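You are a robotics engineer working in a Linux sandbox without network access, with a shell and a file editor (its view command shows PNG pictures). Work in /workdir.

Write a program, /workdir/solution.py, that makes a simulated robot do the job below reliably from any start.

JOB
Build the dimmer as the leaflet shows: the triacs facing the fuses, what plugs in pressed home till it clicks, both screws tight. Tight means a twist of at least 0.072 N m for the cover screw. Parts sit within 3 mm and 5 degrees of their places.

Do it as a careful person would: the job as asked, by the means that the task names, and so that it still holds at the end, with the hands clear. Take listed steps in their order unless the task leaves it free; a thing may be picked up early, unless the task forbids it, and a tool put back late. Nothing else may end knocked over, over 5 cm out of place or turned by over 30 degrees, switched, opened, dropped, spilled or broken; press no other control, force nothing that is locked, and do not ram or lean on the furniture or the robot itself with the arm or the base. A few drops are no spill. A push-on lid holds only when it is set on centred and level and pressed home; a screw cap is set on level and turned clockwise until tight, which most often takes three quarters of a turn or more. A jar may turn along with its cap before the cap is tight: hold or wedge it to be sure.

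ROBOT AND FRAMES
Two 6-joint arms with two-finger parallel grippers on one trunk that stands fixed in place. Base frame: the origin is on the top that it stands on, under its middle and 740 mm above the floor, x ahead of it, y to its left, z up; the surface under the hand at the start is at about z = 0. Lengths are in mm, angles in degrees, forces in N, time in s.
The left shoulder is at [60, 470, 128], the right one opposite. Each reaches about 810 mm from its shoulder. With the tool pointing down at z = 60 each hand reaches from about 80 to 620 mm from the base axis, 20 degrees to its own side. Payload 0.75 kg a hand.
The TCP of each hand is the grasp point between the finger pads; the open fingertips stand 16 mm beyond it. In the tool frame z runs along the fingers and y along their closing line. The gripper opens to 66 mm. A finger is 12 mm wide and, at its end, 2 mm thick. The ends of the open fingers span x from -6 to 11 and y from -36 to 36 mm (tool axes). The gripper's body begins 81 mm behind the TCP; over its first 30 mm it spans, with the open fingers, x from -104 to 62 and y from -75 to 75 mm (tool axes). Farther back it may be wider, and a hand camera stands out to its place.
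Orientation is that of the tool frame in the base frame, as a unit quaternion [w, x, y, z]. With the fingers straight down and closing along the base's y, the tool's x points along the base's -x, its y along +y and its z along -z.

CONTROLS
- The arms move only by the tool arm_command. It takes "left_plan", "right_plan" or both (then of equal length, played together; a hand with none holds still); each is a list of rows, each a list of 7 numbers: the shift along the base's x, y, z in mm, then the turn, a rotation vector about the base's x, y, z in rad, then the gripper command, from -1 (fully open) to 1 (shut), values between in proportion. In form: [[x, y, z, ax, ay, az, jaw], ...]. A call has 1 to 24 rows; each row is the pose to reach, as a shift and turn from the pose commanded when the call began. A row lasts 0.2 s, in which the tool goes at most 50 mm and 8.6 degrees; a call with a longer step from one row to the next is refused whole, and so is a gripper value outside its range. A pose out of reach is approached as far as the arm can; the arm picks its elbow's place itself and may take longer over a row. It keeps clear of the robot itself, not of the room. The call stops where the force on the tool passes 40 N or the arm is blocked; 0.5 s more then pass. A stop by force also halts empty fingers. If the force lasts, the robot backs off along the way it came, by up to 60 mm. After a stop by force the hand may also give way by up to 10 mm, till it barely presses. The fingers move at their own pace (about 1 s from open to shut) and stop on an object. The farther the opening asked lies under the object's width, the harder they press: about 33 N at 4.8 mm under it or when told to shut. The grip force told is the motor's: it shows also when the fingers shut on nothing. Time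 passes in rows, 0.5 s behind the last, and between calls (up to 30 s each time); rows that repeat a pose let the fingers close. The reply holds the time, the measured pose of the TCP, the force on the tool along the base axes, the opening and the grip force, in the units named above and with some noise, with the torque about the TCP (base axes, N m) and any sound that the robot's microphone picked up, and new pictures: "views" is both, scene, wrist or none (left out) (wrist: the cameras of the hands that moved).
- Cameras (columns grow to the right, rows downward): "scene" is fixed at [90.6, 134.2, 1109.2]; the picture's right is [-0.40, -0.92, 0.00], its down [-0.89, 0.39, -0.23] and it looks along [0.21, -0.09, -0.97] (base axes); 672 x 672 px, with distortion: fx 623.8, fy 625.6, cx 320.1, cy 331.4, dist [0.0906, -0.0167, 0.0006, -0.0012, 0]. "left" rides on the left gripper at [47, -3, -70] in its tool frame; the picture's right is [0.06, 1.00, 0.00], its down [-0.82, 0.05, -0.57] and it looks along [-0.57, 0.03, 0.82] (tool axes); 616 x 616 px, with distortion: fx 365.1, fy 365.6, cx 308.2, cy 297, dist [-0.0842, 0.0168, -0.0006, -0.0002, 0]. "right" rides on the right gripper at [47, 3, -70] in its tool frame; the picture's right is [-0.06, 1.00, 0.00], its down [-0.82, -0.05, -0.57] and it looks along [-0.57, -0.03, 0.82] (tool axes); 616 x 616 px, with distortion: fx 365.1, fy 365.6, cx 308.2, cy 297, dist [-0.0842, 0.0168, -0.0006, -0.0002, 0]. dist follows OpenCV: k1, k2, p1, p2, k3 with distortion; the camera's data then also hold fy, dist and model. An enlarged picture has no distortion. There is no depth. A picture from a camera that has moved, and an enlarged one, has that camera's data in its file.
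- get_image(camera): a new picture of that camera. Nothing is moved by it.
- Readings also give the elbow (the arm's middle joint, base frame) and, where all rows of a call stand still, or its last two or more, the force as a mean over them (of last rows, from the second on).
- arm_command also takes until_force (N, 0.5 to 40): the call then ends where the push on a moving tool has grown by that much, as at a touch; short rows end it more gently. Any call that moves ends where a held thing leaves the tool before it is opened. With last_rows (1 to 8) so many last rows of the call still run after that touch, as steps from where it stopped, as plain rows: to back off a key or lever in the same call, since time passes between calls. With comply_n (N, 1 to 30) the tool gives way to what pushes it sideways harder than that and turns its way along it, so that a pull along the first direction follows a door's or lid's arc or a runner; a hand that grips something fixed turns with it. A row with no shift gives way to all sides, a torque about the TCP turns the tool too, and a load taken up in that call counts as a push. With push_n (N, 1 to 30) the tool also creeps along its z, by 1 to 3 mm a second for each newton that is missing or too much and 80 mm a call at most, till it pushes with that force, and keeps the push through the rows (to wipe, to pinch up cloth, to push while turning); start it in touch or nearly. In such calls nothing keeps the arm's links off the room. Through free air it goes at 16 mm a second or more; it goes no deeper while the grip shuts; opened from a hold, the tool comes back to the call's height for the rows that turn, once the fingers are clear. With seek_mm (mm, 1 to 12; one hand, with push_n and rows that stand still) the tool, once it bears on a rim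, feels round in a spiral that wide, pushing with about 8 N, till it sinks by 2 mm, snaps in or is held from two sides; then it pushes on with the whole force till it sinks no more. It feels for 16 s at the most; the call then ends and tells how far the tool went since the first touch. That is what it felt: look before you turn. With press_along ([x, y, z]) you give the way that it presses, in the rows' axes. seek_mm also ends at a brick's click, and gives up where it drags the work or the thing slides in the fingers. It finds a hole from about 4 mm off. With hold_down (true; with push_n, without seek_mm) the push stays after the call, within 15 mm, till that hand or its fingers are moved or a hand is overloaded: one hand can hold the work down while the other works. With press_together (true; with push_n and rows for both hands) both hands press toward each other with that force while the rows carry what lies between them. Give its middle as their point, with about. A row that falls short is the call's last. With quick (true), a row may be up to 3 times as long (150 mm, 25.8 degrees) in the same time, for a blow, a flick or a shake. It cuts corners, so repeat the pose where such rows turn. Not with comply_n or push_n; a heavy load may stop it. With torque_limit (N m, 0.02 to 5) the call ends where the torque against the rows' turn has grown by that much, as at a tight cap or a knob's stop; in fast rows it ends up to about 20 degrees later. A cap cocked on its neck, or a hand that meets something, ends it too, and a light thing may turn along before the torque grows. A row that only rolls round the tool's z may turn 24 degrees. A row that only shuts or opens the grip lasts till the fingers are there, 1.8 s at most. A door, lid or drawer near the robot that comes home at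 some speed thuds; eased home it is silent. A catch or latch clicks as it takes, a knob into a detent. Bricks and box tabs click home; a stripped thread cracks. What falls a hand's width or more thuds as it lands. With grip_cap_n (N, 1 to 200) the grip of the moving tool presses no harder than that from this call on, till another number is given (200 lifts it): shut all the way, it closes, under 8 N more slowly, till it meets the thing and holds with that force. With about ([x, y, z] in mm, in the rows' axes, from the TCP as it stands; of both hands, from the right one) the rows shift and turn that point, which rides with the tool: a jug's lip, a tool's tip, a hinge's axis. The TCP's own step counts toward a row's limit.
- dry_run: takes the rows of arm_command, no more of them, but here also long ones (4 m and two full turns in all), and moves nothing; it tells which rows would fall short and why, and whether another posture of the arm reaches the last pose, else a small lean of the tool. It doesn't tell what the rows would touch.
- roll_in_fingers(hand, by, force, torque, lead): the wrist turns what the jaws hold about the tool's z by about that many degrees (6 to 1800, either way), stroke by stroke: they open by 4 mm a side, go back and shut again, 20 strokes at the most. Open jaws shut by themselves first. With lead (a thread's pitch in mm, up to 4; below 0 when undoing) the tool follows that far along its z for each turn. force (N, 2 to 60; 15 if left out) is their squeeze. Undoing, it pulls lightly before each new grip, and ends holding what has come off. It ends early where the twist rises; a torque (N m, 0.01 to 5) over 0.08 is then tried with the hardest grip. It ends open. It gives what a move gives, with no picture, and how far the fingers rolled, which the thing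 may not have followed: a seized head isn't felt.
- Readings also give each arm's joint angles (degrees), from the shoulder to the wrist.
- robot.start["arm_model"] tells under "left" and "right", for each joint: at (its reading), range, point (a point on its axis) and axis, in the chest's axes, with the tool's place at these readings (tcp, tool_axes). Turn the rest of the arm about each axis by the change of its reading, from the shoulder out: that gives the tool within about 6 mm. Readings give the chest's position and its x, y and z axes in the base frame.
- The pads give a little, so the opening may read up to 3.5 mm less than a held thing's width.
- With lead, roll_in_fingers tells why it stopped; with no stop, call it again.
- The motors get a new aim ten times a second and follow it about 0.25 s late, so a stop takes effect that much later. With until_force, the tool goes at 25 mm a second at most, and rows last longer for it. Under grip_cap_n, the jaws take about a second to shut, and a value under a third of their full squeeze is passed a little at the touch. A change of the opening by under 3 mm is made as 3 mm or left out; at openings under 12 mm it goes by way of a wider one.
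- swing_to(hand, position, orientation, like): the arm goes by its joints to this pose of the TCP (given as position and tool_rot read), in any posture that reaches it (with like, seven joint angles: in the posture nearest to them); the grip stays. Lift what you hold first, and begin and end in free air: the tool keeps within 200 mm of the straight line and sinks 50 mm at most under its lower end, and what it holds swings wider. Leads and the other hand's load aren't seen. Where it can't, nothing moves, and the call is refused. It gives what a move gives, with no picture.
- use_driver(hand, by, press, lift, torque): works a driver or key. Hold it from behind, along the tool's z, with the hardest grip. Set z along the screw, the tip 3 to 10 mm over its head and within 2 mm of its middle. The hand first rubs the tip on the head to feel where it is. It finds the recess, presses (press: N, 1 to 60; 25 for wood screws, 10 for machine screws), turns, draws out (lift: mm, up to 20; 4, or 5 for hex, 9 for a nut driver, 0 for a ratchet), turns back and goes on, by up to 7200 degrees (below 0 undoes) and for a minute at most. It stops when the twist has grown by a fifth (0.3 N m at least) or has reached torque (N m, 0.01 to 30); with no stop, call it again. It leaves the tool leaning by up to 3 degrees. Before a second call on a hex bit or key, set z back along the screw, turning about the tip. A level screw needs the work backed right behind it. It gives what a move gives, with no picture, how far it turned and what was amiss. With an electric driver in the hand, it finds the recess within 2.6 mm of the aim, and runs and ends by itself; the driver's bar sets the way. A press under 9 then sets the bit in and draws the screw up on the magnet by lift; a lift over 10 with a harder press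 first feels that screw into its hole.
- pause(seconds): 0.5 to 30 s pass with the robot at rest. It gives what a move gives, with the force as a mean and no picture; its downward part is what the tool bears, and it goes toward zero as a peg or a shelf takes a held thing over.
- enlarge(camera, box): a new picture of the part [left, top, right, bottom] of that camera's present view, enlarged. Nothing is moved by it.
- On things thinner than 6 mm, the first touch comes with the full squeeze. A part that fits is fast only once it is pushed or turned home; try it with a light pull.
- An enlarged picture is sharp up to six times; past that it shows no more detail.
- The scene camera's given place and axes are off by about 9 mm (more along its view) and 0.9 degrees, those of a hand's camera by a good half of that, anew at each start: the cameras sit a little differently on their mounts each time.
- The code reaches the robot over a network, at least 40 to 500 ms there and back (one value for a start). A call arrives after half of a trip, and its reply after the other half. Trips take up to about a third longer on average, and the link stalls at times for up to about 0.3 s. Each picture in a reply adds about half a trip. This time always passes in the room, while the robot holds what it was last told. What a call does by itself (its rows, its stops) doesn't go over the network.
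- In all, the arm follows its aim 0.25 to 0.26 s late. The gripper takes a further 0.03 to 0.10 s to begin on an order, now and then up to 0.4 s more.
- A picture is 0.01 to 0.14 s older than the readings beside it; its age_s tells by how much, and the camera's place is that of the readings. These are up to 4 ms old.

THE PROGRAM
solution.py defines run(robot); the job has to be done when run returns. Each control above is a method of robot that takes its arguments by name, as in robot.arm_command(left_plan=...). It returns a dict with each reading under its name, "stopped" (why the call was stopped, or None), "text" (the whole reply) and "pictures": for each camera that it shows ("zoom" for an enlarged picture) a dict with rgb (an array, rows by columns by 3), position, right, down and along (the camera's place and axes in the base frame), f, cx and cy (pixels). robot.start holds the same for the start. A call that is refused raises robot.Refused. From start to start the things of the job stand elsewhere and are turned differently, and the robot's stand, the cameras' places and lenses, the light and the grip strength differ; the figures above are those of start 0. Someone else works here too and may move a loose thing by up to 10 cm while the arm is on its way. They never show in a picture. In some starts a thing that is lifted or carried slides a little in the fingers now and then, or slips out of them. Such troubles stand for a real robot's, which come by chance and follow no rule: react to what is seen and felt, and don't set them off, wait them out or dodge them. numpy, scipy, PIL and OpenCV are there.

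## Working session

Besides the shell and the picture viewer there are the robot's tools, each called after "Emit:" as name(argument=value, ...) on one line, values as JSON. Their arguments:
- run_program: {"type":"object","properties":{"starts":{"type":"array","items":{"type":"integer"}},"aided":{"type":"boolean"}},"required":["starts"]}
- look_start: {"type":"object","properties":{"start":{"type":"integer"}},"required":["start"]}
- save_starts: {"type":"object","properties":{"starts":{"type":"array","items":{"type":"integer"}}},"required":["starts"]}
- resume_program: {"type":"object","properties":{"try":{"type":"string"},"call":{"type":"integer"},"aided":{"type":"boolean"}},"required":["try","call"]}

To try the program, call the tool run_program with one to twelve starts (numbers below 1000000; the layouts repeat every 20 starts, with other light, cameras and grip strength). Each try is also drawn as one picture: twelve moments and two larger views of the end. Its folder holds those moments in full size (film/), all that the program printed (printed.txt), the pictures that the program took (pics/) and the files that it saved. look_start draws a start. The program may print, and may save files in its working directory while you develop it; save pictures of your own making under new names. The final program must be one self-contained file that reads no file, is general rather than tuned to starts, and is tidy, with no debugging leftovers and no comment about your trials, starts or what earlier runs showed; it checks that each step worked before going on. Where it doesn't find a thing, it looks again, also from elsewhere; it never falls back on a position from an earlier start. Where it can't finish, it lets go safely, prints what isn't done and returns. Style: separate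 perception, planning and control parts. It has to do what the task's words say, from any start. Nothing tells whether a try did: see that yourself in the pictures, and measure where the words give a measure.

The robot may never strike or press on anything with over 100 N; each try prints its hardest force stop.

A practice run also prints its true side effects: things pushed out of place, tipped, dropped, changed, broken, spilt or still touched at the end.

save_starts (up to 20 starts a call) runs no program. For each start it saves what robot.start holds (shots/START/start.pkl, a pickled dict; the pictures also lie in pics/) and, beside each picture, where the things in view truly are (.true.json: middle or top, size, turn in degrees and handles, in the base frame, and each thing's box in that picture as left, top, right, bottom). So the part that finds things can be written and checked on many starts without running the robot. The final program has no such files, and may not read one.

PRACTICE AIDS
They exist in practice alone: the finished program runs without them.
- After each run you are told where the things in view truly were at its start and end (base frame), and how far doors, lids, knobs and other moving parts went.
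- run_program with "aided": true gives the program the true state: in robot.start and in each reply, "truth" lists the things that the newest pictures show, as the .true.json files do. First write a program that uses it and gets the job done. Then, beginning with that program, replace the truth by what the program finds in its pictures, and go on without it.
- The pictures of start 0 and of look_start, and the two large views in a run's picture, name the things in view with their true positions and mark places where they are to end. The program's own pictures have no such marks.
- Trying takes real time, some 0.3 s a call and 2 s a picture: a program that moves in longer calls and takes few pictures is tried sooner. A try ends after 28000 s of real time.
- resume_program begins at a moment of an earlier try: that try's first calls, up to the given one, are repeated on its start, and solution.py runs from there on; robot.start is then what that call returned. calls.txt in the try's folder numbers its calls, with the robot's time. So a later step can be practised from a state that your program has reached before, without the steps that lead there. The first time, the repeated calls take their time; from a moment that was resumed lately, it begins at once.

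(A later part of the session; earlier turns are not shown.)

Emit:
run_program(starts=[124,134,142,109,115,102,133,104], aided=true)

```text
start 124: the program ran to its end; ended at 989 s after 517 calls; force stops 0; side effects: none; picture: runs/055_start124/film.png
truly, at the start (base frame, mm): dimmer board middle [490.0, -27.0, 31.0], turned -92.0 degrees; ring choke middle [312.0, 409.0, 7.0], turned -157.0 degrees; ring choke middle [234.0, 271.0, 7.0], turned -6.0 degrees; dimmer cover middle [518.0, 476.0, 41.0], turned -88.0 degrees; cartridge fuse middle [365.0, 434.0, 11.0], turned -106.0 degrees; triac module middle [210.0, 510.0, 9.0], turned 180.0 degrees; yellow capacitor middle [162.0, 250.0, 6.0], turned -131.0 degrees; terminal block middle [343.0, -74.0, 7.0], turned -97.0 degrees; black knob middle [370.0, -13.0, 9.0], turned 127.0 degrees; cover screw middle [498.0, 319.0, 3.0], turned 18.0 degrees; cartridge fuse middle [407.0, 422.0, 11.0], turned -106.0 degrees; triac module middle [252.0, 71.0, 9.0], turned -115.0 degrees; yellow capacitor middle [89.0, -21.0, 6.0], turned -113.0 degrees; terminal block middle [289.0, -20.0, 7.0], turned -45.0 degrees; black knob middle [482.0, 110.0, 9.0], turned 12.0 degrees; cover screw middle [341.0, 53.0, 3.0], turned -132.0 degrees
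truly, at the end (base frame, mm): dimmer board middle [490.0, -27.0, 31.0], turned -92.0 degrees; ring choke middle [312.0, 409.0, 7.0], turned -157.0 degrees; ring choke middle [234.0, 271.0, 7.0], turned -6.0 degrees; dimmer cover middle [365.0, 221.0, 49.0], turned -87.0 degrees; cartridge fuse middle [365.0, 434.0, 11.0], turned -106.0 degrees; triac module middle [210.0, 510.0, 9.0], turned 180.0 degrees; yellow capacitor middle [162.0, 250.0, 6.0], turned -131.0 degrees; terminal block middle [343.0, -74.0, 7.0], turned -97.0 degrees; black knob middle [370.0, -13.0, 9.0], turned 127.0 degrees; cover screw middle [484.0, 376.0, 4.0], turned -66.0 degrees; cartridge fuse middle [407.0, 422.0, 11.0], turned -106.0 degrees; triac module middle [252.0, 71.0, 9.0], turned -115.0 degrees; yellow capacitor middle [89.0, -21.0, 6.0], turned -113.0 degrees; terminal block middle [289.0, -20.0, 7.0], turned -45.0 degrees; black knob middle [482.0, 110.0, 9.0], turned 12.0 degrees; cover screw middle [361.0, 300.0, 62.0], turned -67.0 degrees
Could not 14 fit the screw yet: stopped in row 7 (left hand): the held thing left the tool; the commanded pose is now the measured one.
Could not 14 fit the screw yet: the screw is not in the hand as it should be.
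Could not 14 fit the screw yet: the screw is not in the hand as it should be.
Could not 14 fit the screw yet: the screw is not in the hand as it should be.
Could not 14 fit the screw yet: the screw is not where it was.
Could not 14 fit the screw yet: the fingers missed the screw.
Could not 14 fit the screw yet: the screw is not where it was.
Could not 14 fit the screw yet: the screw is not in the hand as it should be.
Not done: 14 fit the screw, 15 fit the screw.

start 134: the program ran to its end; ended at 941 s after 427 calls; force stops 1, the hardest at 46 N; side effects: none; picture: runs/055_start134/film.png
truly, at the start (base frame, mm): dimmer board middle [468.0, -46.0, 31.0], turned -88.0 degrees; ring choke middle [219.0, 509.0, 7.0], turned -179.0 degrees; ring choke middle [98.0, 291.0, 7.0], turned -13.0 degrees; dimmer cover middle [449.0, 515.0, 41.0], turned 99.0 degrees; cartridge fuse middle [238.0, 423.0, 11.0], turned -67.0 degrees; triac module middle [482.0, 366.0, 9.0], turned -15.0 degrees; yellow capacitor middle [234.0, -118.0, 6.0], turned -1.0 degrees; terminal block middle [94.0, -4.0, 7.0], turned -118.0 degrees; black knob middle [251.0, 5.0, 9.0], turned -174.0 degrees; cover screw middle [424.0, 368.0, 3.0], turned 82.0 degrees; cartridge fuse middle [279.0, 440.0, 11.0], turned -67.0 degrees; triac module middle [155.0, 213.0, 9.0], turned 44.0 degrees; yellow capacitor middle [183.0, 13.0, 6.0], turned -149.0 degrees; terminal block middle [207.0, 289.0, 7.0], turned -128.0 degrees; black knob middle [104.0, 102.0, 9.0], turned -118.0 degrees; cover screw middle [484.0, 91.0, 3.0], turned 31.0 degrees
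truly, at the end (base frame, mm): dimmer board middle [468.0, -46.0, 31.0], turned -88.0 degrees; ring choke middle [219.0, 509.0, 7.0], turned -179.0 degrees; ring choke middle [98.0, 291.0, 7.0], turned -13.0 degrees; dimmer cover middle [369.0, 222.0, 49.0], turned -89.0 degrees; cartridge fuse middle [238.0, 423.0, 11.0], turned -67.0 degrees; triac module middle [482.0, 366.0, 9.0], turned -15.0 degrees; yellow capacitor middle [234.0, -118.0, 6.0], turned -1.0 degrees; terminal block middle [94.0, -4.0, 7.0], turned -118.0 degrees; black knob middle [251.0, 5.0, 9.0], turned -174.0 degrees; cover screw middle [368.0, 302.0, 62.0], turned 123.0 degrees; cartridge fuse middle [279.0, 440.0, 11.0], turned -67.0 degrees; triac module middle [155.0, 213.0, 9.0], turned 44.0 degrees; yellow capacitor middle [183.0, 13.0, 6.0], turned -149.0 degrees; terminal block middle [207.0, 289.0, 7.0], turned -128.0 degrees; black knob middle [104.0, 102.0, 9.0], turned -118.0 degrees; cover screw middle [209.0, 138.0, 3.0], turned -50.0 degrees
Could not 14 fit the screw yet: the fingers missed the screw.
Could not 14 fit the screw yet: stopped in row 10 (left hand): the held thing left the tool; the commanded pose is now the measured one.
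Could not 14 fit the screw yet: the fingers missed the screw.
Could not 14 fit the screw yet: the fingers missed the screw.
Could not 14 fit the screw yet: stopped in row 10 (left hand): the force on the tool passed its limit at 46 N (the readings are from after the stop); the commanded pose is now the measured one.
Could not 14 fit the screw yet: the screw is not where it was.
Could not 14 fit the screw yet: the screw is not in the hand as it should be.
Could not 14 fit the screw yet: the screw is not in the hand as it should be.
Not done: 14 fit the screw, 15 fit the screw.

start 142: the program ran to its end; ended at 1409 s after 735 calls; force stops 0; side effects: none; picture: runs/055_start142/film.png
truly, at the start (base frame, mm): dimmer board middle [476.0, -68.0, 31.0], turned -104.0 degrees; ring choke middle [373.0, 377.0, 7.0], turned -168.0 degrees; ring choke middle [389.0, 462.0, 7.0], turned 20.0 degrees; dimmer cover middle [495.0, 397.0, 41.0], turned -90.0 degrees; cartridge fuse middle [190.0, 463.0, 11.0], turned -125.0 degrees; triac module middle [157.0, 138.0, 9.0], turned 73.0 degrees; yellow capacitor middle [176.0, 43.0, 6.0], turned -86.0 degrees; terminal block middle [226.0, 154.0, 7.0], turned -49.0 degrees; black knob middle [338.0, -20.0, 9.0], turned 170.0 degrees; cover screw middle [301.0, -10.0, 3.0], turned 30.0 degrees; cartridge fuse middle [226.0, 438.0, 11.0], turned -125.0 degrees; triac module middle [240.0, 26.0, 9.0], turned -113.0 degrees; yellow capacitor middle [196.0, 221.0, 6.0], turned 4.0 degrees; terminal block middle [224.0, 94.0, 7.0], turned 31.0 degrees; black knob middle [151.0, -96.0, 9.0], turned 164.0 degrees; cover screw middle [369.0, 303.0, 3.0], turned -147.0 degrees
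truly, at the end (base frame, mm): dimmer board middle [476.0, -68.0, 31.0], turned -104.0 degrees; ring choke middle [373.0, 377.0, 7.0], turned -168.0 degrees; ring choke middle [389.0, 462.0, 7.0], turned 20.0 degrees; dimmer cover middle [364.0, 176.0, 49.0], turned -87.0 degrees; cartridge fuse middle [190.0, 463.0, 11.0], turned -125.0 degrees; triac module middle [157.0, 138.0, 9.0], turned 73.0 degrees; yellow capacitor middle [176.0, 43.0, 6.0], turned -86.0 degrees; terminal block middle [226.0, 154.0, 7.0], turned -49.0 degrees; black knob middle [338.0, -20.0, 9.0], turned 170.0 degrees; cover screw middle [361.0, 256.0, 62.0], turned 93.0 degrees; cartridge fuse middle [226.0, 438.0, 11.0], turned -125.0 degrees; triac module middle [240.0, 26.0, 9.0], turned -113.0 degrees; yellow capacitor middle [196.0, 221.0, 6.0], turned 4.0 degrees; terminal block middle [224.0, 94.0, 7.0], turned 31.0 degrees; black knob middle [151.0, -96.0, 9.0], turned 164.0 degrees; cover screw middle [368.0, 96.0, 62.0], turned -172.0 degrees
Could not 14 fit the screw yet: stopped in row 10 (left hand): the held thing left the tool; the commanded pose is now the measured one.
Could not 14 fit the screw yet: the screw is not in the hand as it should be.
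Could not 14 fit the screw yet: the screw is not in the hand as it should be.
Could not 14 fit the screw yet: the screw is not in the hand as it should be.
Could not 15 fit the screw yet: the screw is not where it was.
The dimmer is built.

start 109: the program ran to its end; ended at 821 s after 495 calls; force stops 0; side effects: none; picture: runs/055_start109/film.png
truly, at the start (base frame, mm): dimmer board middle [465.0, -19.0, 31.0], turned -70.0 degrees; ring choke middle [202.0, 412.0, 7.0], turned 0.0 degrees; ring choke middle [199.0, 180.0, 7.0], turned -111.0 degrees; dimmer cover middle [487.0, 443.0, 41.0], turned -93.0 degrees; triac module middle [169.0, 247.0, 9.0], turned 111.0 degrees; yellow capacitor middle [480.0, 145.0, 6.0], turned -84.0 degrees; terminal block middle [321.0, 42.0, 7.0], turned -45.0 degrees; black knob middle [154.0, 66.0, 9.0], turned 138.0 degrees; cover screw middle [251.0, 387.0, 3.0], turned 180.0 degrees; cartridge fuse middle [224.0, 518.0, 11.0], turned -70.0 degrees; triac module middle [353.0, 499.0, 9.0], turned -154.0 degrees; yellow capacitor middle [217.0, 81.0, 6.0], turned 134.0 degrees; terminal block middle [138.0, -25.0, 7.0], turned 139.0 degrees; black knob middle [228.0, -36.0, 9.0], turned -50.0 degrees; cover screw middle [504.0, 303.0, 3.0], turned 36.0 degrees; orange relay middle [291.0, 434.0, 10.0], turned 75.0 degrees
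truly, at the end (base frame, mm): dimmer board middle [465.0, -19.0, 31.0], turned -70.0 degrees; ring choke middle [202.0, 412.0, 7.0], turned 0.0 degrees; ring choke middle [199.0, 180.0, 7.0], turned -111.0 degrees; dimmer cover middle [366.0, 218.0, 49.0], turned -88.0 degrees; triac module middle [169.0, 247.0, 9.0], turned 111.0 degrees; yellow capacitor middle [480.0, 145.0, 6.0], turned -84.0 degrees; terminal block middle [321.0, 42.0, 7.0], turned -45.0 degrees; black knob middle [154.0, 66.0, 9.0], turned 138.0 degrees; cover screw middle [364.0, 298.0, 62.0], turned 58.0 degrees; cartridge fuse middle [224.0, 518.0, 11.0], turned -70.0 degrees; triac module middle [353.0, 499.0, 9.0], turned -154.0 degrees; yellow capacitor middle [217.0, 81.0, 6.0], turned 134.0 degrees; terminal block middle [138.0, -25.0, 7.0], turned 139.0 degrees; black knob middle [228.0, -36.0, 9.0], turned -50.0 degrees; cover screw middle [369.0, 138.0, 62.0], turned -16.0 degrees; orange relay middle [291.0, 434.0, 10.0], turned 75.0 degrees
The dimmer is built.

start 115: the program ran to its end; ended at 1643 s after 993 calls; force stops 0; side effects: none; picture: runs/055_start115/film.png
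truly, at the start (base frame, mm): dimmer board middle [454.0, -123.0, 31.0], turned -2.0 degrees; ring choke middle [118.0, 150.0, 7.0], turned 155.0 degrees; ring choke middle [228.0, 326.0, 7.0], turned -53.0 degrees; dimmer cover middle [422.0, 416.0, 41.0], turned -178.0 degrees; cartridge fuse middle [227.0, 446.0, 11.0], turned -85.0 degrees; triac module middle [259.0, 382.0, 9.0], turned -130.0 degrees; yellow capacitor middle [286.0, -26.0, 6.0], turned -111.0 degrees; terminal block middle [152.0, 34.0, 7.0], turned 3.0 degrees; black knob middle [72.0, 97.0, 9.0], turned -25.0 degrees; cover screw middle [269.0, 296.0, 3.0], turned 114.0 degrees; cartridge fuse middle [271.0, 449.0, 11.0], turned -85.0 degrees; triac module middle [174.0, 312.0, 9.0], turned 13.0 degrees; yellow capacitor middle [151.0, 97.0, 6.0], turned 173.0 degrees; terminal block middle [401.0, -2.0, 7.0], turned 41.0 degrees; black knob middle [161.0, -122.0, 9.0], turned -16.0 degrees; cover screw middle [215.0, -8.0, 3.0], turned 116.0 degrees
truly, at the end (base frame, mm): dimmer board middle [454.0, -123.0, 31.0], turned -2.0 degrees; ring choke middle [118.0, 150.0, 7.0], turned 155.0 degrees; ring choke middle [228.0, 326.0, 7.0], turned -53.0 degrees; dimmer cover middle [319.0, 167.0, 49.0], turned -89.0 degrees; cartridge fuse middle [227.0, 446.0, 11.0], turned -85.0 degrees; triac module middle [259.0, 382.0, 9.0], turned -130.0 degrees; yellow capacitor middle [286.0, -26.0, 6.0], turned -111.0 degrees; terminal block middle [152.0, 34.0, 7.0], turned 3.0 degrees; black knob middle [72.0, 97.0, 9.0], turned -25.0 degrees; cover screw middle [318.0, 246.0, 62.0], turned -174.0 degrees; cartridge fuse middle [271.0, 449.0, 11.0], turned -85.0 degrees; triac module middle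 [174.0, 312.0, 9.0], turned 13.0 degrees; yellow capacitor middle [151.0, 97.0, 6.0], turned 173.0 degrees; terminal block middle [401.0, -2.0, 7.0], turned 41.0 degrees; black knob middle [161.0, -122.0, 9.0], turned -16.0 degrees; cover screw middle [315.0, 256.0, 64.0], turned 54.0 degrees
Could not 14 fit the screw yet: the screw does not sit right.
Could not 15 fit the screw yet: the screw is not to be found.
Could not 15 fit the screw yet: the screw is not to be found.
Could not 15 fit the screw yet: the screw is not to be found.
Could not 15 fit the screw yet: the screw is not to be found.
Could not 15 fit the screw yet: the screw is not to be found.
Could not 15 fit the screw yet: the screw is not to be found.
Could not 15 fit the screw yet: the screw is not to be found.
Could not 15 fit the screw yet: the screw is not to be found.
Not done: 15 fit the screw.

start 102: the program ran to its end; ended at 1013 s after 1850 calls; force stops 0; side effects: rig black lead b was pushed out of place; picture: runs/055_start102/film.png
truly, at the start (base frame, mm): dimmer board middle [476.0, -68.0, 31.0], turned -104.0 degrees; ring choke middle [373.0, 377.0, 7.0], turned -168.0 degrees; ring choke middle [389.0, 462.0, 7.0], turned 20.0 degrees; dimmer cover middle [495.0, 397.0, 41.0], turned -90.0 degrees; cartridge fuse middle [190.0, 463.0, 11.0], turned -125.0 degrees; triac module middle [157.0, 138.0, 9.0], turned 73.0 degrees; yellow capacitor middle [176.0, 43.0, 6.0], turned -86.0 degrees; terminal block middle [226.0, 154.0, 7.0], turned -49.0 degrees; black knob middle [338.0, -20.0, 9.0], turned 170.0 degrees; cover screw middle [301.0, -10.0, 3.0], turned 30.0 degrees; cartridge fuse middle [226.0, 438.0, 11.0], turned -125.0 degrees; triac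 module middle [240.0, 26.0, 9.0], turned -113.0 degrees; yellow capacitor middle [196.0, 221.0, 6.0], turned 4.0 degrees; terminal block middle [224.0, 94.0, 7.0], turned 31.0 degrees; black knob middle [151.0, -96.0, 9.0], turned 164.0 degrees; cover screw middle [369.0, 303.0, 3.0], turned -147.0 degrees
truly, at the end (base frame, mm): dimmer board middle [476.0, -68.0, 31.0], turned -104.0 degrees; ring choke middle [373.0, 377.0, 7.0], turned -168.0 degrees; ring choke middle [389.0, 462.0, 7.0], turned 20.0 degrees; dimmer cover middle [360.0, 183.0, 49.0], turned -87.0 degrees; cartridge fuse middle [190.0, 463.0, 11.0], turned -125.0 degrees; triac module middle [157.0, 138.0, 9.0], turned 73.0 degrees; yellow capacitor middle [176.0, 43.0, 6.0], turned -86.0 degrees; terminal block middle [226.0, 154.0, 7.0], turned -49.0 degrees; black knob middle [338.0, -20.0, 9.0], turned 170.0 degrees; cover screw middle [363.0, 102.0, 62.0], turned 163.0 degrees; cartridge fuse middle [226.0, 438.0, 11.0], turned -125.0 degrees; triac module middle [240.0, 26.0, 9.0], turned -113.0 degrees; yellow capacitor middle [196.0, 221.0, 6.0], turned 4.0 degrees; terminal block middle [224.0, 94.0, 7.0], turned 31.0 degrees; black knob middle [149.0, -92.0, 9.0], turned 151.0 degrees; cover screw middle [359.0, 266.0, 63.0], turned 166.0 degrees
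Could not 15 fit the screw yet: the screw is not where it was.
The dimmer is built.

start 133: the program ran to its end; ended at 1586 s after 1290 calls; force stops 0; side effects: none; picture: runs/055_start133/film.png
truly, at the start (base frame, mm): dimmer board middle [490.0, -3.0, 31.0], turned -98.0 degrees; ring choke middle [232.0, 60.0, 7.0], turned -173.0 degrees; ring choke middle [260.0, 407.0, 7.0], turned -12.0 degrees; dimmer cover middle [495.0, 459.0, 41.0], turned -90.0 degrees; cartridge fuse middle [270.0, 502.0, 11.0], turned -125.0 degrees; triac module middle [332.0, 557.0, 9.0], turned 89.0 degrees; yellow capacitor middle [88.0, -29.0, 6.0], turned -129.0 degrees; terminal block middle [270.0, -37.0, 7.0], turned -86.0 degrees; black knob middle [323.0, 24.0, 9.0], turned 138.0 degrees; cover screw middle [237.0, 111.0, 3.0], turned 158.0 degrees; cartridge fuse middle [306.0, 477.0, 11.0], turned -125.0 degrees; triac module middle [388.0, 427.0, 9.0], turned 180.0 degrees; yellow capacitor middle [474.0, 130.0, 6.0], turned 172.0 degrees; terminal block middle [299.0, -88.0, 7.0], turned 173.0 degrees; black knob middle [78.0, 122.0, 9.0], turned 105.0 degrees; cover screw middle [235.0, 368.0, 3.0], turned 133.0 degrees
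truly, at the end (base frame, mm): dimmer board middle [490.0, -3.0, 31.0], turned -98.0 degrees; ring choke middle [232.0, 60.0, 7.0], turned -173.0 degrees; ring choke middle [260.0, 407.0, 7.0], turned -12.0 degrees; dimmer cover middle [370.0, 215.0, 49.0], turned -90.0 degrees; cartridge fuse middle [270.0, 502.0, 11.0], turned -125.0 degrees; triac module middle [332.0, 557.0, 9.0], turned 89.0 degrees; yellow capacitor middle [88.0, -29.0, 6.0], turned -129.0 degrees; terminal block middle [270.0, -37.0, 7.0], turned -86.0 degrees; black knob middle [323.0, 24.0, 9.0], turned 138.0 degrees; cover screw middle [370.0, 295.0, 62.0], turned -163.0 degrees; cartridge fuse middle [306.0, 477.0, 11.0], turned -125.0 degrees; triac module middle [388.0, 427.0, 9.0], turned 180.0 degrees; yellow capacitor middle [474.0, 130.0, 6.0], turned 172.0 degrees; terminal block middle [299.0, -88.0, 7.0], turned 173.0 degrees; black knob middle [78.0, 122.0, 9.0], turned 105.0 degrees; cover screw middle [386.0, 149.0, 64.0], turned -109.0 degrees
Could not 15 fit the screw yet: stopped in row 5 (left hand): the held thing left the tool; the commanded pose is now the measured one.
Could not 15 fit the screw yet: the screw is not where it was.
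Could not 15 fit the screw yet: there is no way to take the screw.
Could not 15 fit the screw yet: the screw is not where it was.
Could not 15 fit the screw yet: the screw is not where it was.
Could not 15 fit the screw yet: there is no way to take the screw.
Could not 15 fit the screw yet: the screw is not where it was.
Could not 15 fit the screw yet: the screw is not where it was.
Not done: 15 fit the screw.

start 104: the program ran to its end; ended at 870 s after 560 calls; force stops 0; side effects: none; picture: runs/055_start104/film.png
truly, at the start (base frame, mm): dimmer board middle [490.0, -27.0, 31.0], turned -92.0 degrees; ring choke middle [312.0, 409.0, 7.0], turned -157.0 degrees; ring choke middle [234.0, 271.0, 7.0], turned -6.0 degrees; dimmer cover middle [518.0, 476.0, 41.0], turned -88.0 degrees; cartridge fuse middle [365.0, 434.0, 11.0], turned -106.0 degrees; triac module middle [210.0, 510.0, 9.0], turned 180.0 degrees; yellow capacitor middle [162.0, 250.0, 6.0], turned -131.0 degrees; terminal block middle [343.0, -74.0, 7.0], turned -97.0 degrees; black knob middle [370.0, -13.0, 9.0], turned 127.0 degrees; cover screw middle [498.0, 319.0, 3.0], turned 18.0 degrees; cartridge fuse middle [407.0, 422.0, 11.0], turned -106.0 degrees; triac module middle [252.0, 71.0, 9.0], turned -115.0 degrees; yellow capacitor middle [89.0, -21.0, 6.0], turned -113.0 degrees; terminal block middle [289.0, -20.0, 7.0], turned -45.0 degrees; black knob middle [482.0, 110.0, 9.0], turned 12.0 degrees; cover screw middle [341.0, 53.0, 3.0], turned -132.0 degrees
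truly, at the end (base frame, mm): dimmer board middle [490.0, -27.0, 31.0], turned -92.0 degrees; ring choke middle [312.0, 409.0, 7.0], turned -157.0 degrees; ring choke middle [234.0, 271.0, 7.0], turned -6.0 degrees; dimmer cover middle [367.0, 222.0, 49.0], turned -88.0 degrees; cartridge fuse middle [365.0, 434.0, 11.0], turned -106.0 degrees; triac module middle [210.0, 510.0, 9.0], turned 180.0 degrees; yellow capacitor middle [162.0, 250.0, 6.0], turned -131.0 degrees; terminal block middle [343.0, -74.0, 7.0], turned -97.0 degrees; black knob middle [370.0, -13.0, 9.0], turned 127.0 degrees; cover screw middle [492.0, 381.0, 8.0], turned 25.0 degrees; cartridge fuse middle [407.0, 422.0, 11.0], turned -106.0 degrees; triac module middle [252.0, 71.0, 9.0], turned -115.0 degrees; yellow capacitor middle [89.0, -21.0, 6.0], turned -113.0 degrees; terminal block middle [289.0, -20.0, 7.0], turned -45.0 degrees; black knob middle [482.0, 110.0, 9.0], turned 12.0 degrees; cover screw middle [364.0, 302.0, 62.0], turned 163.0 degrees
Could not 14 fit the screw yet: stopped in row 3 (left hand): the held thing left the tool; the commanded pose is now the measured one.
Could not 14 fit the screw yet: the screw is not in the hand as it should be.
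Could not 14 fit the screw yet: the screw is not in the hand as it should be.
Could not 14 fit the screw yet: the screw is not in the hand as it should be.
Could not 14 fit the screw yet: the screw is not where it was.
Could not 14 fit the screw yet: the screw is not where it was.
Could not 14 fit the screw yet: the screw is not where it was.
Could not 14 fit the screw yet: the screw is not where it was.
Not done: 14 fit the screw, 15 fit the screw.
```

```bash
cd /workdir; for s in 109 102 115; do echo "== $s"; ./lg 055_start$s "carrier|felt|dry_run|held" | awk '/STEP 14/{f=1} f' | grep -E "SCAN|MOVE|TROUBLE|seated|STEP" | sed 's/SCAN//; s/start//' | head -30; done
```

```text
== 109
[73|184] STEP 14 fit the screw
[73|184] MOVE left screw [257.47 391.38 4.54] cost 4 lean 0 0 [380. 400. 4.54]
[88|221] MOVE left screw [380. 400. 4.54] cost 20 lean 50 28 True
[106|261]  (0, 7)  [-0.43 6.95] end [-0.37 6.79] h 8.30 depth 0.00 [1.5 1.8 7.1] [(2, [371.0, 296.0, 75.0])]
[126|288]  (0, 0)  [0.07 -0.13] end [0.01 -0.53] h 0.89 depth 7.41 [2.3 1.1 5.5] [(1, [374.0, 290.0, 74.0])]
[147|315]  (0.8, 0)  [0.85 0.29] end [0.14 -0.56] h 1.00 depth 7.30 [2.9 1. 8.6] [(0, [370.0, 296.0, 71.0])]
[168|343]  (-0.8, 0)  [-1.03 0.32] end [-0.35 -0.17] h 0.65 depth 7.66 [0.6 0.1 7.6] [(0, [368.0, 296.0, 71.0])]
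[187|365]  (0, 0.8)  [0.37 0.52] end [-0.45 -0.14] h 0.29 depth 8.01 [0.5 0.8 7.8] [(0, [367.0, 297.0, 71.0])]
[201|382]  (0, -0.8)  [0.34 -0.54] end [0.22 -1.35] h 4.27 depth 4.03 [1.6 0.9 6.8] [(1, [367.0, 297.0, 72.0])]
[213|398]  (1.5, 0)  [1.22 -0.04] end [1.66 -0.57] h 7.35 depth 0.95 [0.6 0. 9.5] [(1, [365.0, 298.0, 72.0])]
[234|426]  (-1.5, 0)  [-1.27 0.13] end [-0.91 0.19] h 0.33 depth 7.97 [0.3 0.6 6.9] [(2, [365.0, 297.0, 73.0])]
[249|449]  (0, 1.5)  [-0.11 2.03] end [0.66 1.65] h 7.76 depth 0.55 [-0.9 0.1 7.7] [(0, [367.0, 298.0, 72.0])]
[267|475]  (0, -1.5)  [-0.22 -1.36] end [0.59 -1.42] h 3.97 depth 4.33 [2.2 0.1 7.1] [(0, [365.0, 297.0, 73.0])]
[289|505]  (0, 0)  [0.02 -0.27] end [-0.56 0.25] h 0.07 depth 8.23 [3.2 -0.3 8.4] [(0, [364.0, 300.0, 72.0])]
[293|510] seated 0.77 [0.73 -0.3 0.15] 0.1
[293|510] STEP 15 fit the screw
[293|510] MOVE left screw [510.42 311.57 4.54] cost 16 lean 0 0 [480. 400. 4.54]
[311|555] MOVE left screw [480. 400. 4.54] cost 32 lean 45 33 True
[329|595]  (0, 7)  [-0.17 6.67] end [-0.1 6.74] h 9.49 depth 0.00 [-0.4 1.1 7.] [(0, [365.0, 298.0, 62.0]), (3, [368.0, 136.0, 74.0])]
[347|617]  (0, 0)  [0.08 0.36] end [-1.18 -0.34] h 5.21 depth 4.28 [1.5 0.7 6.1] [(0, [365.0, 298.0, 62.0]), (3, [372.0, 132.0, 74.0])]
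[360|638]  (0.8, 0)  [0.99 -0.09] end [0.78 -0.28] h 8.70 depth 0.79 [1.1 -1.1 6.3] [(0, [365.0, 298.0, 62.0]), (3, [369.0, 139.0, 69.0])]
[376|659]  (-0.8, 0)  [-0.83 -0.06] end [-0.71 -0.96] h 4.67 depth 4.82 [3.5 -1.5 8.] [(0, [365.0, 298.0, 62.0]), (3, [367.0, 138.0, 73.0])]
[394|685]  (0, 0.8)  [0.02 1.4] end [-0.15 0.38] h 4.86 depth 4.63 [0.2 -0.5 6.4] [(0, [365.0, 298.0, 62.0]), (3, [369.0, 139.0, 69.0])]
[406|701]  (0, -0.8)  [-0.13 -0.76] end [-0.12 -1.18] h 7.79 depth 1.69 [1. -1.7 6.7] [(0, [365.0, 298.0, 62.0]), (3, [368.0, 138.0, 70.0])]
[419|717]  (1.5, 0)  [1.65 -0.06] end [1.4 -0.61] h 8.20 depth 1.29 [2.9 -0.2 7.5] [(0, [365.0, 298.0, 62.0]), (3, [368.0, 139.0, 72.0])]
[436|738]  (-1.5, 0)  [-1.47 -0.19] end [-1.52 -0.91] h 4.36 depth 5.13 [2.1 -1.5 5.9] [(0, [365.0, 298.0, 62.0]), (3, [366.0, 139.0, 72.0])]
[455|760]  (0, 1.5)  [-0.19 1.22] end [-0.79 0.57] h 0.77 depth 8.72 [3.6 -1.4 4.3] [(0, [365.0, 298.0, 62.0]), (3, [369.0, 139.0, 70.0])]
[468|780]  (0, -1.5)  [0.33 -1.75] end [0.33 -2.6] h 7.91 depth 1.58 [0.1 0.3 5.8] [(0, [364.0, 298.0, 62.0]), (0, [369.0, 138.0, 72.0])]
[487|807]  (0, 0)  [-0.33 0.12] end [-0.65 -0.28] h 3.08 depth 6.40 [0.7 -0.8 3.6] [(0, [364.0, 298.0, 62.0]), (1, [368.0, 139.0, 75.0])]
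[491|811] seated 0.82 [0.93 -0.35 0.14] 0.2
== 102
[87|214] STEP 14 fit the screw
[87|214] MOVE left screw [363.85 312.3 4.54] cost 17 lean 50 28 True
[108|254]  (0, 7)  [-0.14 6.79] end [0.94 6.72] h 6.58 depth 0.00 [-2. 0.9 6.7] [(2, [369.0, 245.0, 75.0])]
[127|271]  (0, 0)  [-0.07 -0.3] end [-0.7 -0.31] h -0.48 depth 7.06 [-4.2 1.6 8.4] [(2, [370.0, 253.0, 75.0])]
[144|288]  (0.8, 0)  [0.95 -0.23] end [-0.02 -0.21] h -0.60 depth 7.18 [-5. 1.5 10.4] [(0, [370.0, 245.0, 74.0])]
[166|313]  (-0.8, 0)  [-0.12 0.34] end [-0.53 0.16] h -0.55 depth 7.13 [-2.7 -0.5 8.6] [(0, [370.0, 245.0, 74.0])]
[187|338]  (0, 0.8)  [-0.13 0.53] end [-0.19 0.08] h -0.50 depth 7.08 [-3.2 1.9 7.9] [(0, [368.0, 247.0, 74.0])]
[208|362]  (0, -0.8)  [-0.61 -1.34] end [-0.08 -0.3] h -0.46 depth 7.04 [-5.2 0.4 11.2] [(0, [368.0, 247.0, 73.0])]
[221|375]  (1.5, 0)  [1.73 0.29] end [1.24 -0.38] h 3.42 depth 3.16 [-2.5 1. 7.6] [(0, [367.0, 247.0, 73.0])]
[242|400]  (-1.5, 0)  [-1.37 -0.19] end [-0.86 0.25] h -0.44 depth 7.02 [-1.6 0.8 8.4] [(0, [368.0, 248.0, 74.0])]
[254|417]  (0, 1.5)  [-0.81 1.2] end [0.23 1.83] h 6.37 depth 0.21 [-0.1 -0.2 7.7] [(1, [362.0, 249.0, 64.0])]
[274|441]  (0, -1.5)  [-0.4 -1.22] end [0.35 -0.72] h 0.30 depth 6.28 [-4.2 1.5 9.7] [(4, [362.0, 252.0, 74.0])]
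[286|458]  (0, 0)  [-0.15 0.79] end [0.6 1.18] h 6.47 depth 0.11 [-0.5 -0.2 6.8] [(1, [358.0, 256.0, 64.0])]
[290|463] seated 0.29 [1.43 -0.34 -0.05] 0.1
[293|467] seated 0.44 [-0.01 -0.11 -0.17] 0.1
[293|467] STEP 15 fit the screw
[933|467] MOVE right screw [275.67 -230.25 4.54] cost 59 lean 0 0 [100. 80. 4.54]
[1596|594] MOVE right screw [275.67 -230.25 4.54] cost 60 lean 0 0 [100. 80. 4.54]
[1611|686] MOVE left screw [100. 80. 4.54] cost 17 lean 50 28 True
[1617|702] TROUBLE 15 fit the screw the screw is not where it was
[1624|716] MOVE left screw [299.99 -7.02 4.54] cost 5 lean 0 0 [60. 120. 4.54]
[1641|753] MOVE left screw [60. 120. 4.54] cost 17 lean 50 28 True
[1665|801]  (0, 7)  [1.47 7.33] end [2.12 7.79] h 8.09 depth 0.00 [-1.8 0. 6.] [(6, [360.0, 102.0, 69.0]), (66, [360.0, 264.0, 64.0])]
[1685|821]  (0, 0)  [0.34 -0.04] end [0.14 0.13] h 0.02 depth 8.07 [-2.4 -0.5 9.] [(5, [370.0, 109.0, 72.0]), (67, [360.0, 264.0, 64.0])]
[1702|839]  (0.8, 0)  [0.57 0.21] end [1.49 -0.05] h 3.47 depth 4.62 [-2. -0.4 7.5] [(1, [370.0, 102.0, 69.0]), (67, [360.0, 264.0, 63.0])]
[1712|855]  (-0.8, 0)  [-0.66 0.45] end [-0.61 0.06] h 8.71 depth -0.62 [0.2 -0.6 3.4] [(0, [371.0, 102.0, 70.0]), (67, [360.0, 264.0, 63.0])]
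[1734|880]  (0, 0.8)  [0.54 0.79] end [-0.26 -0.01] h -0.06 depth 8.16 [-0.5 -0.7 5.3] [(0, [369.0, 101.0, 75.0]), (67, [360.0, 264.0, 63.0])]
[1748|899]  (0, -0.8)  [-1.14 -0.45] end [-0.21 -0.87] h 4.48 depth 3.61 [0. -1. 2.5] [(0, [369.0, 102.0, 70.0]), (66, [360.0, 265.0, 63.0])]
[1764|916]  (1.5, 0)  [1.41 0.25] end [1.78 0.16] h 3.54 depth 4.55 [-0.4 -1.4 8.1] [(0, [368.0, 101.0, 73.0]), (66, [360.0, 265.0, 63.0])]
[1783|933]  (-1.5, 0)  [-1.78 0.05] end [-1.12 -0.04] h -0.21 depth 8.31 [-2.7 2. 7.] [(0, [369.0, 102.0, 70.0]), (66, [360.0, 265.0, 63.0])]
== 115
[76|185] STEP 14 fit the screw
[76|185] MOVE left screw [201.68 -18.75 4.54] cost 5 lean 0 0 [0. 160. 4.54]
[95|229] MOVE left screw [0. 160. 4.54] cost 21 lean 45 33 True
[115|272]  (0, 7)  [-0.69 7.03] end [0.46 6.27] h 10.31 depth 0.00 [-2.8 1.6 13.2] [(3, [321.0, 247.0, 74.0])]
[136|298]  (0, 0)  [-0.42 -0.26] end [-0.01 0.33] h 3.38 depth 6.94 [-3.1 -1.8 8.4] [(9, [314.0, 253.0, 72.0])]
[149|314]  (0.8, 0)  [0.55 -0.06] end [2.1 -0.34] h 9.24 depth 1.07 [-2.5 -2. 7.8] [(1, [320.0, 246.0, 70.0])]
[167|338]  (-0.8, 0)  [-1.77 0.31] end [0.31 0.89] h 5.17 depth 5.14 [-2.3 -0.3 5.9] [(2, [320.0, 248.0, 75.0])]
[188|363]  (0, 0.8)  [-0.04 0.29] end [0.77 0.57] h 4.80 depth 5.51 [-2.6 0.9 7.7] [(3, [319.0, 248.0, 72.0])]
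[205|385]  (0, -0.8)  [-0.78 -1.28] end [0.74 -1.17] h 7.87 depth 2.44 [-2.6 1.1 7.9] [(3, [318.0, 247.0, 72.0])]
[218|399]  (1.5, 0)  [1.5 -0.44] end [2.68 0.13] h 7.88 depth 2.43 [-2.8 1. 6.4] [(4, [320.0, 247.0, 73.0])]
[232|418]  (-1.5, 0)  [-1.08 0.4] end [-0.18 1.2] h 8.07 depth 2.24 [-1. -0.4 5.5] [(4, [322.0, 249.0, 74.0])]
[244|431]  (0, 1.5)  [0.15 1.91] end [1.01 1.44] h 8.01 depth 2.31 [-1.5 -0.6 7.2] [(4, [319.0, 247.0, 75.0])]
[260|452]  (0, -1.5)  [-1.21 -1.4] end [0.23 -2.1] h 7.79 depth 2.53 [-1.7 -1. 6.3] [(4, [320.0, 249.0, 76.0])]
[275|472]  (0, 0)  [0.16 -0.17] end [0.82 1.08] h 7.98 depth 2.33 [-2.1 0.5 5.9] [(4, [320.0, 246.0, 74.0])]
[279|477] seated 0.31 [-1.24 -0.27 0.12] 0.1
[282|480] seated 0.36 [-0.43 0.17 -0.05] 0.1
[282|480] TROUBLE 14 fit the screw the screw does not sit right
[289|490] MOVE left screw [264.64 286.97 4.54] cost 50 lean 45 45 [340. 340. 4.54]
[307|530] MOVE left screw [340. 340. 4.54] cost 45 lean 45 33 True
[330|577]  (0, 7)  [-0.24 7.63] end [0.93 7.13] h 6.98 depth 0.00 [-0.7 -2.2 6.7] [(4, [320.0, 252.0, 76.0]), (68, [315.0, 248.0, 64.0])]
[342|595]  (0, 0)  [-1.08 -0.6] end [-1.66 -2.28] h 7.06 depth -0.08 [0.2 -2.9 4.5] [(3, [316.0, 255.0, 75.0]), (70, [314.0, 248.0, 64.0])]
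[353|608]  (0.8, 0)  [1.05 -0.05] end [2.24 -0.08] h 6.20 depth 0.78 [-3.5 2.3 9.8] [(2, [318.0, 248.0, 76.0]), (70, [316.0, 252.0, 64.0])]
[363|619]  (-0.8, 0)  [-0.97 -0.14] end [-1.54 -1.86] h 7.42 depth -0.44 [0.6 -2.5 4.2] [(2, [320.0, 248.0, 74.0]), (68, [316.0, 251.0, 64.0])]
[377|638]  (0, 0.8)  [0.38 2.47] end [1.89 2.15] h 6.19 depth 0.79 [-1.4 0.3 8.8] [(2, [317.0, 248.0, 75.0]), (46, [317.0, 250.0, 64.0])]
[393|660]  (0, -0.8)  [0.09 -0.42] end [0.88 0.11] h 3.77 depth 3.21 [-1.6 1.2 6.2] [(2, [318.0, 249.0, 74.0]), (77, [313.0, 252.0, 64.0])]
[404|677]  (1.5, 0)  [1.45 1.09] end [2.3 1.59] h 6.81 depth 0.17 [-1.3 0.9 4.2] [(1, [318.0, 247.0, 74.0]), (78, [313.0, 251.0, 65.0])]
[421|699]  (-1.5, 0)  [-1.11 -0.5] end [0.71 -0.77] h 3.60 depth 3.38 [-0.6 -0.4 9.1] [(1, [319.0, 247.0, 76.0]), (78, [313.0, 251.0, 65.0])]
[436|716]  (0, 1.5)  [-0.21 1.7] end [0.48 0.25] h 3.95 depth 3.03 [-0.9 -0.9 7.7] [(1, [317.0, 246.0, 73.0]), (78, [312.0, 251.0, 65.0])]
[454|739]  (0, -1.5)  [0.12 -2.24] end [0.48 -1.25] h 2.03 depth 4.94 [-4.6 0.8 10.] [(1, [318.0, 248.0, 73.0]), (78, [313.0, 251.0, 64.0])]
[470|760]  (0, 0)  [0.85 -0.9] end [0.42 -1.13] h 3.92 depth 3.06 [-0.4 -0.6 4.7] [(1, [318.0, 246.0, 76.0]), (78, [315.0, 252.0, 64.0])]
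```

```bash
cd /workdir; for s in 124 134 142 104; do echo "== $s"; ./lg 055_start$s "carrier|dry_run|CHECK" | awk '/STEP 14/{f=1} f' | head -24 | cut -c1-170; done
```

```text
== 124
[74|174] STEP 14 fit the screw
[74|174] MOVE left screw [341.76 56.3 4.54] cost 4 lean 0 0 [180. 140. 4.54]
[77|182] measure screw 0.58 72 0.66 [-0. 0. -2.] [1.28 -0.73 -0.35]
[80|189] at grasp [-0.15 -0.55 -1.18 0.1 -0.02 -0.07] [0.3 -1.1 3.3]
[81|190] gripped 7.8 9 33.0
[87|205] held screw 0.86 98 [0.36 0.17 0.13 -0.09 0.12 0.42] 7.8
[89|209] lowered -0.8 [-0.35 -0.35 -0.05] [-0.1 -0.7 5.9]
[91|212] MOVE left screw [180. 140. 4.54] cost 16 lean 50 28 True
[95|223] measure screw 0.72 132 0.78 [-0. -0.01 0.07] [-2.26 0.29 -1.28]
[97|227] at grasp [-0.73 1.05 0.02 -0.36 0.04 0.01] [-0.3 0.9 2.7]
[98|228] gripped 7.8 9 33.2
[103|238] held screw 0.95 130 [0.9 0.15 0.3 -0.04 -0.14 -0.02] 7.8
[108|245] felt [0.8 1.01 0.1 0.1] [3.8 -3. 11.]
[108|245] SCAN (0, 7) start [-0.13 6.78] end [0.21 6.41] h 8.06 depth 0.00 [3.8 -3. 11.] [(1, [370.0, 297.0, 71.0])]
[111|247] held screw 0.94 130 [-0.12 -0.03 0.23 -0.02 -0.18 -0.01] 7.8
[130|270] felt [1.21 0.8 0.1 1.2 0.2 1.2 1.1 0.5 0.4 0.91 1.5 1.3 0.1 -0. 0.1] [3.6 -3. 10.5]
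[130|270] SCAN (0, 0) start [0.22 0.97] end [-0.29 -0.35] h 0.55 depth 7.52 [3.6 -3. 10.5] [(1, [367.0, 290.0, 73.0])]
[133|273] held screw 0.94 130 [-0.05 -0.05 0.12 -0.03 -0.09 -0.02] 7.8
[146|289] felt [0.1 0.1 0.7 1. 0.6 0.7 1.4 0.7 0.2 0.1] [0.4 0. 5.4]
[146|289] SCAN (0.8, 0) start [1.08 -0.2] end [1.32 -0.62] h 4.12 depth 3.95 [0.4 0. 5.4] [(0, [370.0, 295.0, 71.0])]
[149|292] held screw 0.95 129 [-0.04 -0.01 0.08 0. -0.03 0.] 7.8
[168|315] felt [0.6 0.5 1.61 0.6 0.1 1.5 1.03 0.5 1.31 0.2 0.89 0.5 1.2 0.1 0.1] [5.4 -3.8 10.9]
[168|315] SCAN (-0.8, 0) start [-1.12 0.14] end [-0.39 -0.67] h 0.09 depth 7.97 [5.4 -3.8 10.9] [(0, [369.0, 296.0, 72.0])]
[171|318] held screw 0.94 128 [-0.14 -0.05 0.06 -0.05 -0.05 -0.03] 7.8
== 134
[79|215] STEP 14 fit the screw
[79|215] MOVE left screw [491.08 96.68 4.54] cost 17 lean 10 10 [200. 120. 4.54]
[82|223] measure screw 0.47 72 0.72 [0. 0. 0.25] [-0.02 -1.38 0.08]
[86|234] at grasp [-0.13 -0.17 0.37 0.1 0.09 -0.09] [-1.4 0.9 2.8]
[87|236] gripped 7.8 9 33.0
[91|243] held screw 0.76 111 [-0.34 -0.12 0.15 0.04 0.23 1.28] 7.8
[93|249] lowered -0.8 [0.25 0.02 -0.11] [0.6 -1. 2.8]
[95|252] MOVE left screw [200. 120. 4.54] cost 16 lean 50 28 True
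[99|260] measure screw 0.49 95 0.6 [-0.01 0.01 -1.72] [-2.49 -5.13 0.09]
[99|260] MOVE left screw [197.51 114.87 4.54] cost 16 lean 50 28 True
[102|266] measure screw 0.5 90 0.6 [-0.01 0.01 -1.07] [-0.12 0.1 0.43]
[105|274] at grasp [-1.09 1.04 0.31 -0.2 -0.27 0.12] [0.1 1.5 3.4]
[106|275] gripped 0.0 9 25.9
[106|275] TROUBLE 14 fit the screw the fingers missed the screw
[113|290] gone screw [197.38 114.97 4.54]
[113|290] MOVE left screw [430.99 374.16 4.54] cost 1 lean 0 0 [400. 400. 4.54]
[117|302] measure screw 0.38 61 0.65 [-0. -0. -0.28] [0.6 -2.05 -0.01]
[120|311] at grasp [-0.12 -0.97 0.13 -0.32 -0.19 -0.13] [-0.1 0. 2.5]
[121|312] gripped 7.8 9 33.2
[126|323] held screw 0.82 126 [-0.61 -0.23 0.02 -0.17 -0.31 -0.77] 7.8
[129|331] lowered -0.8 [0.69 -0.1 -0.26] [1. -0.1 9.]
[131|335] MOVE left screw [400. 400. 4.54] cost 46 lean 50 28 True
[135|344] measure screw 0.74 131 0.73 [0. -0.02 0.41] [0.66 0.51 -0.83]
[138|352] at grasp [0.03 0.75 0.26 -0.27 0.09 -0.] [0.8 -1. 3.8]
== 142
[75|198] STEP 14 fit the screw
[75|198] MOVE left screw [303.57 -6.66 4.54] cost 7 lean 0 0 [100. 80. 4.54]
[78|206] measure screw 0.48 76 0.68 [-0.01 -0. -1.77] [-0.69 -1.26 0.03]
[80|212] at grasp [0.64 -0.69 -2.53 0.51 0.17 0.22] [0. -0.7 3.9]
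[81|214] gripped 7.8 9 30.3
[86|226] held screw 0.75 114 [-0.15 -0.48 0.04 -0.01 -0.11 -0.05] 7.8
[88|231] lowered -0.8 [2. -1.18 0.43] [-0.4 -1.4 2.2]
[90|235] MOVE left screw [100. 80. 4.54] cost 18 lean 50 28 True
[94|244] measure screw 0.66 123 0.77 [-0.02 0. -1.04] [2.83 -0.89 -0.94]
[96|249] at grasp [0.66 1.37 -0.63 -0.51 0.1 -0.23] [0. -1.1 3.4]
[97|250] gripped 7.8 9 30.6
[103|265] held screw 0.95 159 [1.06 -0.36 0.27 0.06 -0.11 0.03] 7.8
[112|282] felt [0.19 1.27 1.08 0. 0.01] [-0.9 0.8 6.5]
[112|282] SCAN (0, 7) start [-0.34 6.2] end [-0.43 7.02] h 7.78 depth 0.00 [-0.9 0.8 6.5] [(1, [363.0, 242.0, 74.0])]
[115|286] held screw 0.95 158 [-0.1 0.02 0.22 0.02 -0.03 0.01] 7.8
[134|314] felt [0.49 0.59 0.78 0.69 0.59 1.86 0.2 0.99 0.59 0.48 0.79 0.39 1.08 0.01 0.11] [-0.8 1.4 8.4]
[134|314] SCAN (0, 0) start [-0.21 -0.24] end [-0.46 -0.59] h 0.53 depth 7.25 [-0.8 1.4 8.4] [(1, [377.0, 246.0, 74.0])]
[137|317] held screw 0.96 160 [-0.08 -0.02 0.07 -0.03 0.03 -0.01] 7.8
[153|337] felt [0.59 0.49 0.88 0.68 0.78 0.78 2.27 0.19 0.38 0.49 1.18 1.56 0.11 0.1 0.] [-1.9 2.9 9.2]
[153|337] SCAN (0.8, 0) start [0.87 -0.15] end [-0.37 -0.36] h -0.18 depth 7.96 [-1.9 2.9 9.2] [(0, [370.0, 246.0, 71.0])]
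[156|340] held screw 0.91 152 [-0.24 0.06 -0.02 0.02 0.01 0.01] 7.8
[160|352] arm_command stopped in row 10 (left hand): the held thing left the tool; the commanded pose is now the measured one
[160|352] TROUBLE 14 fit the screw stopped in row 10 (left hand): the held thing left the tool; the commanded pose is now the measured one
[162|356] dropped screw
== 104
[75|182] STEP 14 fit the screw
[75|182] MOVE left screw [341.38 53.84 4.54] cost 4 lean 0 0 [180. 140. 4.54]
[78|190] measure screw 0.46 60 0.63 [-0. -0. 0.48] [0.02 -1.18 -0.05]
[80|194] at grasp [-0.5 0.45 -0.11 -0.21 -0.27 0.14] [0.6 -1.1 2.4]
[81|196] gripped 7.9 9 31.2
[87|210] held screw 0.78 91 [-0.17 -0.23 0.19 0.04 0.26 -0.19] 7.7
[89|215] lowered -0.8 [0.26 0.07 0.23] [-0.7 0.9 6.9]
[91|219] MOVE left screw [180. 140. 4.54] cost 16 lean 50 28 True
[95|229] measure screw 0.67 126 0.73 [0. -0.05 2.26] [-2.78 0.66 -1.38]
[97|234] at grasp [-0.25 1.22 0.62 -0.38 -0.15 -0.05] [0.2 -1.5 2.8]
[98|235] gripped 7.7 9 31.1
[104|249] held screw 0.97 159 [0.8 0.01 0.45 -0.03 -0.13 -0.02] 7.7
[111|263] felt [0.5 0. 0.29] [-0.9 -0.6 7.9]
[111|263] SCAN (0, 7) start [0.85 6.88] end [1.59 6.43] h 8.27 depth 0.00 [-0.9 -0.6 7.9] [(1, [371.0, 297.0, 73.0])]
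[114|265] held screw 0.98 158 [-0.15 0.01 0.31 -0.04 -0.03 -0.02] 7.7
[130|285] felt [1.39 0.5 0.2 0.5 1.19 0.2 1.41 0.2 0.8 1.19 1.51 0.1 -0.] [-1.4 -1.3 6.7]
[130|285] SCAN (0, 0) start [0.04 -0.14] end [-0.28 -0.02] h 0.73 depth 7.54 [-1.4 -1.3 6.7] [(1, [368.0, 303.0, 74.0])]
[133|288] held screw 0.98 155 [-0.1 -0.02 0.23 -0.06 0.03 -0.03] 7.7
[150|307] felt [0.3 1.81 0.49 0.5 0.39 1.61 0.99 0.5 0.31 0.69 1.01 1.6 0.11 -0. -0.] [-3.9 2.4 9.1]
[150|307] SCAN (0.8, 0) start [0.57 0.35] end [0.04 -0.27] h 0.58 depth 7.69 [-3.9 2.4 9.1] [(0, [369.0, 296.0, 73.0])]
[153|310] held screw 0.94 150 [-0.22 -0. 0.17 -0.04 0.06 -0.02] 7.9
[170|329] felt [0.51 0.3 0.91 0.5 0.89 0.5 1.5 0.71 1.1 0.7 0.49 1.42 0.2 0.71 0.02] [-4.2 0.7 1.4]
[170|329] SCAN (-0.8, 0) start [-1.14 -0.2] end [1.39 3.05] h 0.45 depth 7.83 [-4.2 0.7 1.4] [(1, [365.0, 297.0, 64.0])]
[173|332] held screw 0.85 135 [0.06 -0. 0.45 -0.03 -0.2 -0.01] 7.6
```

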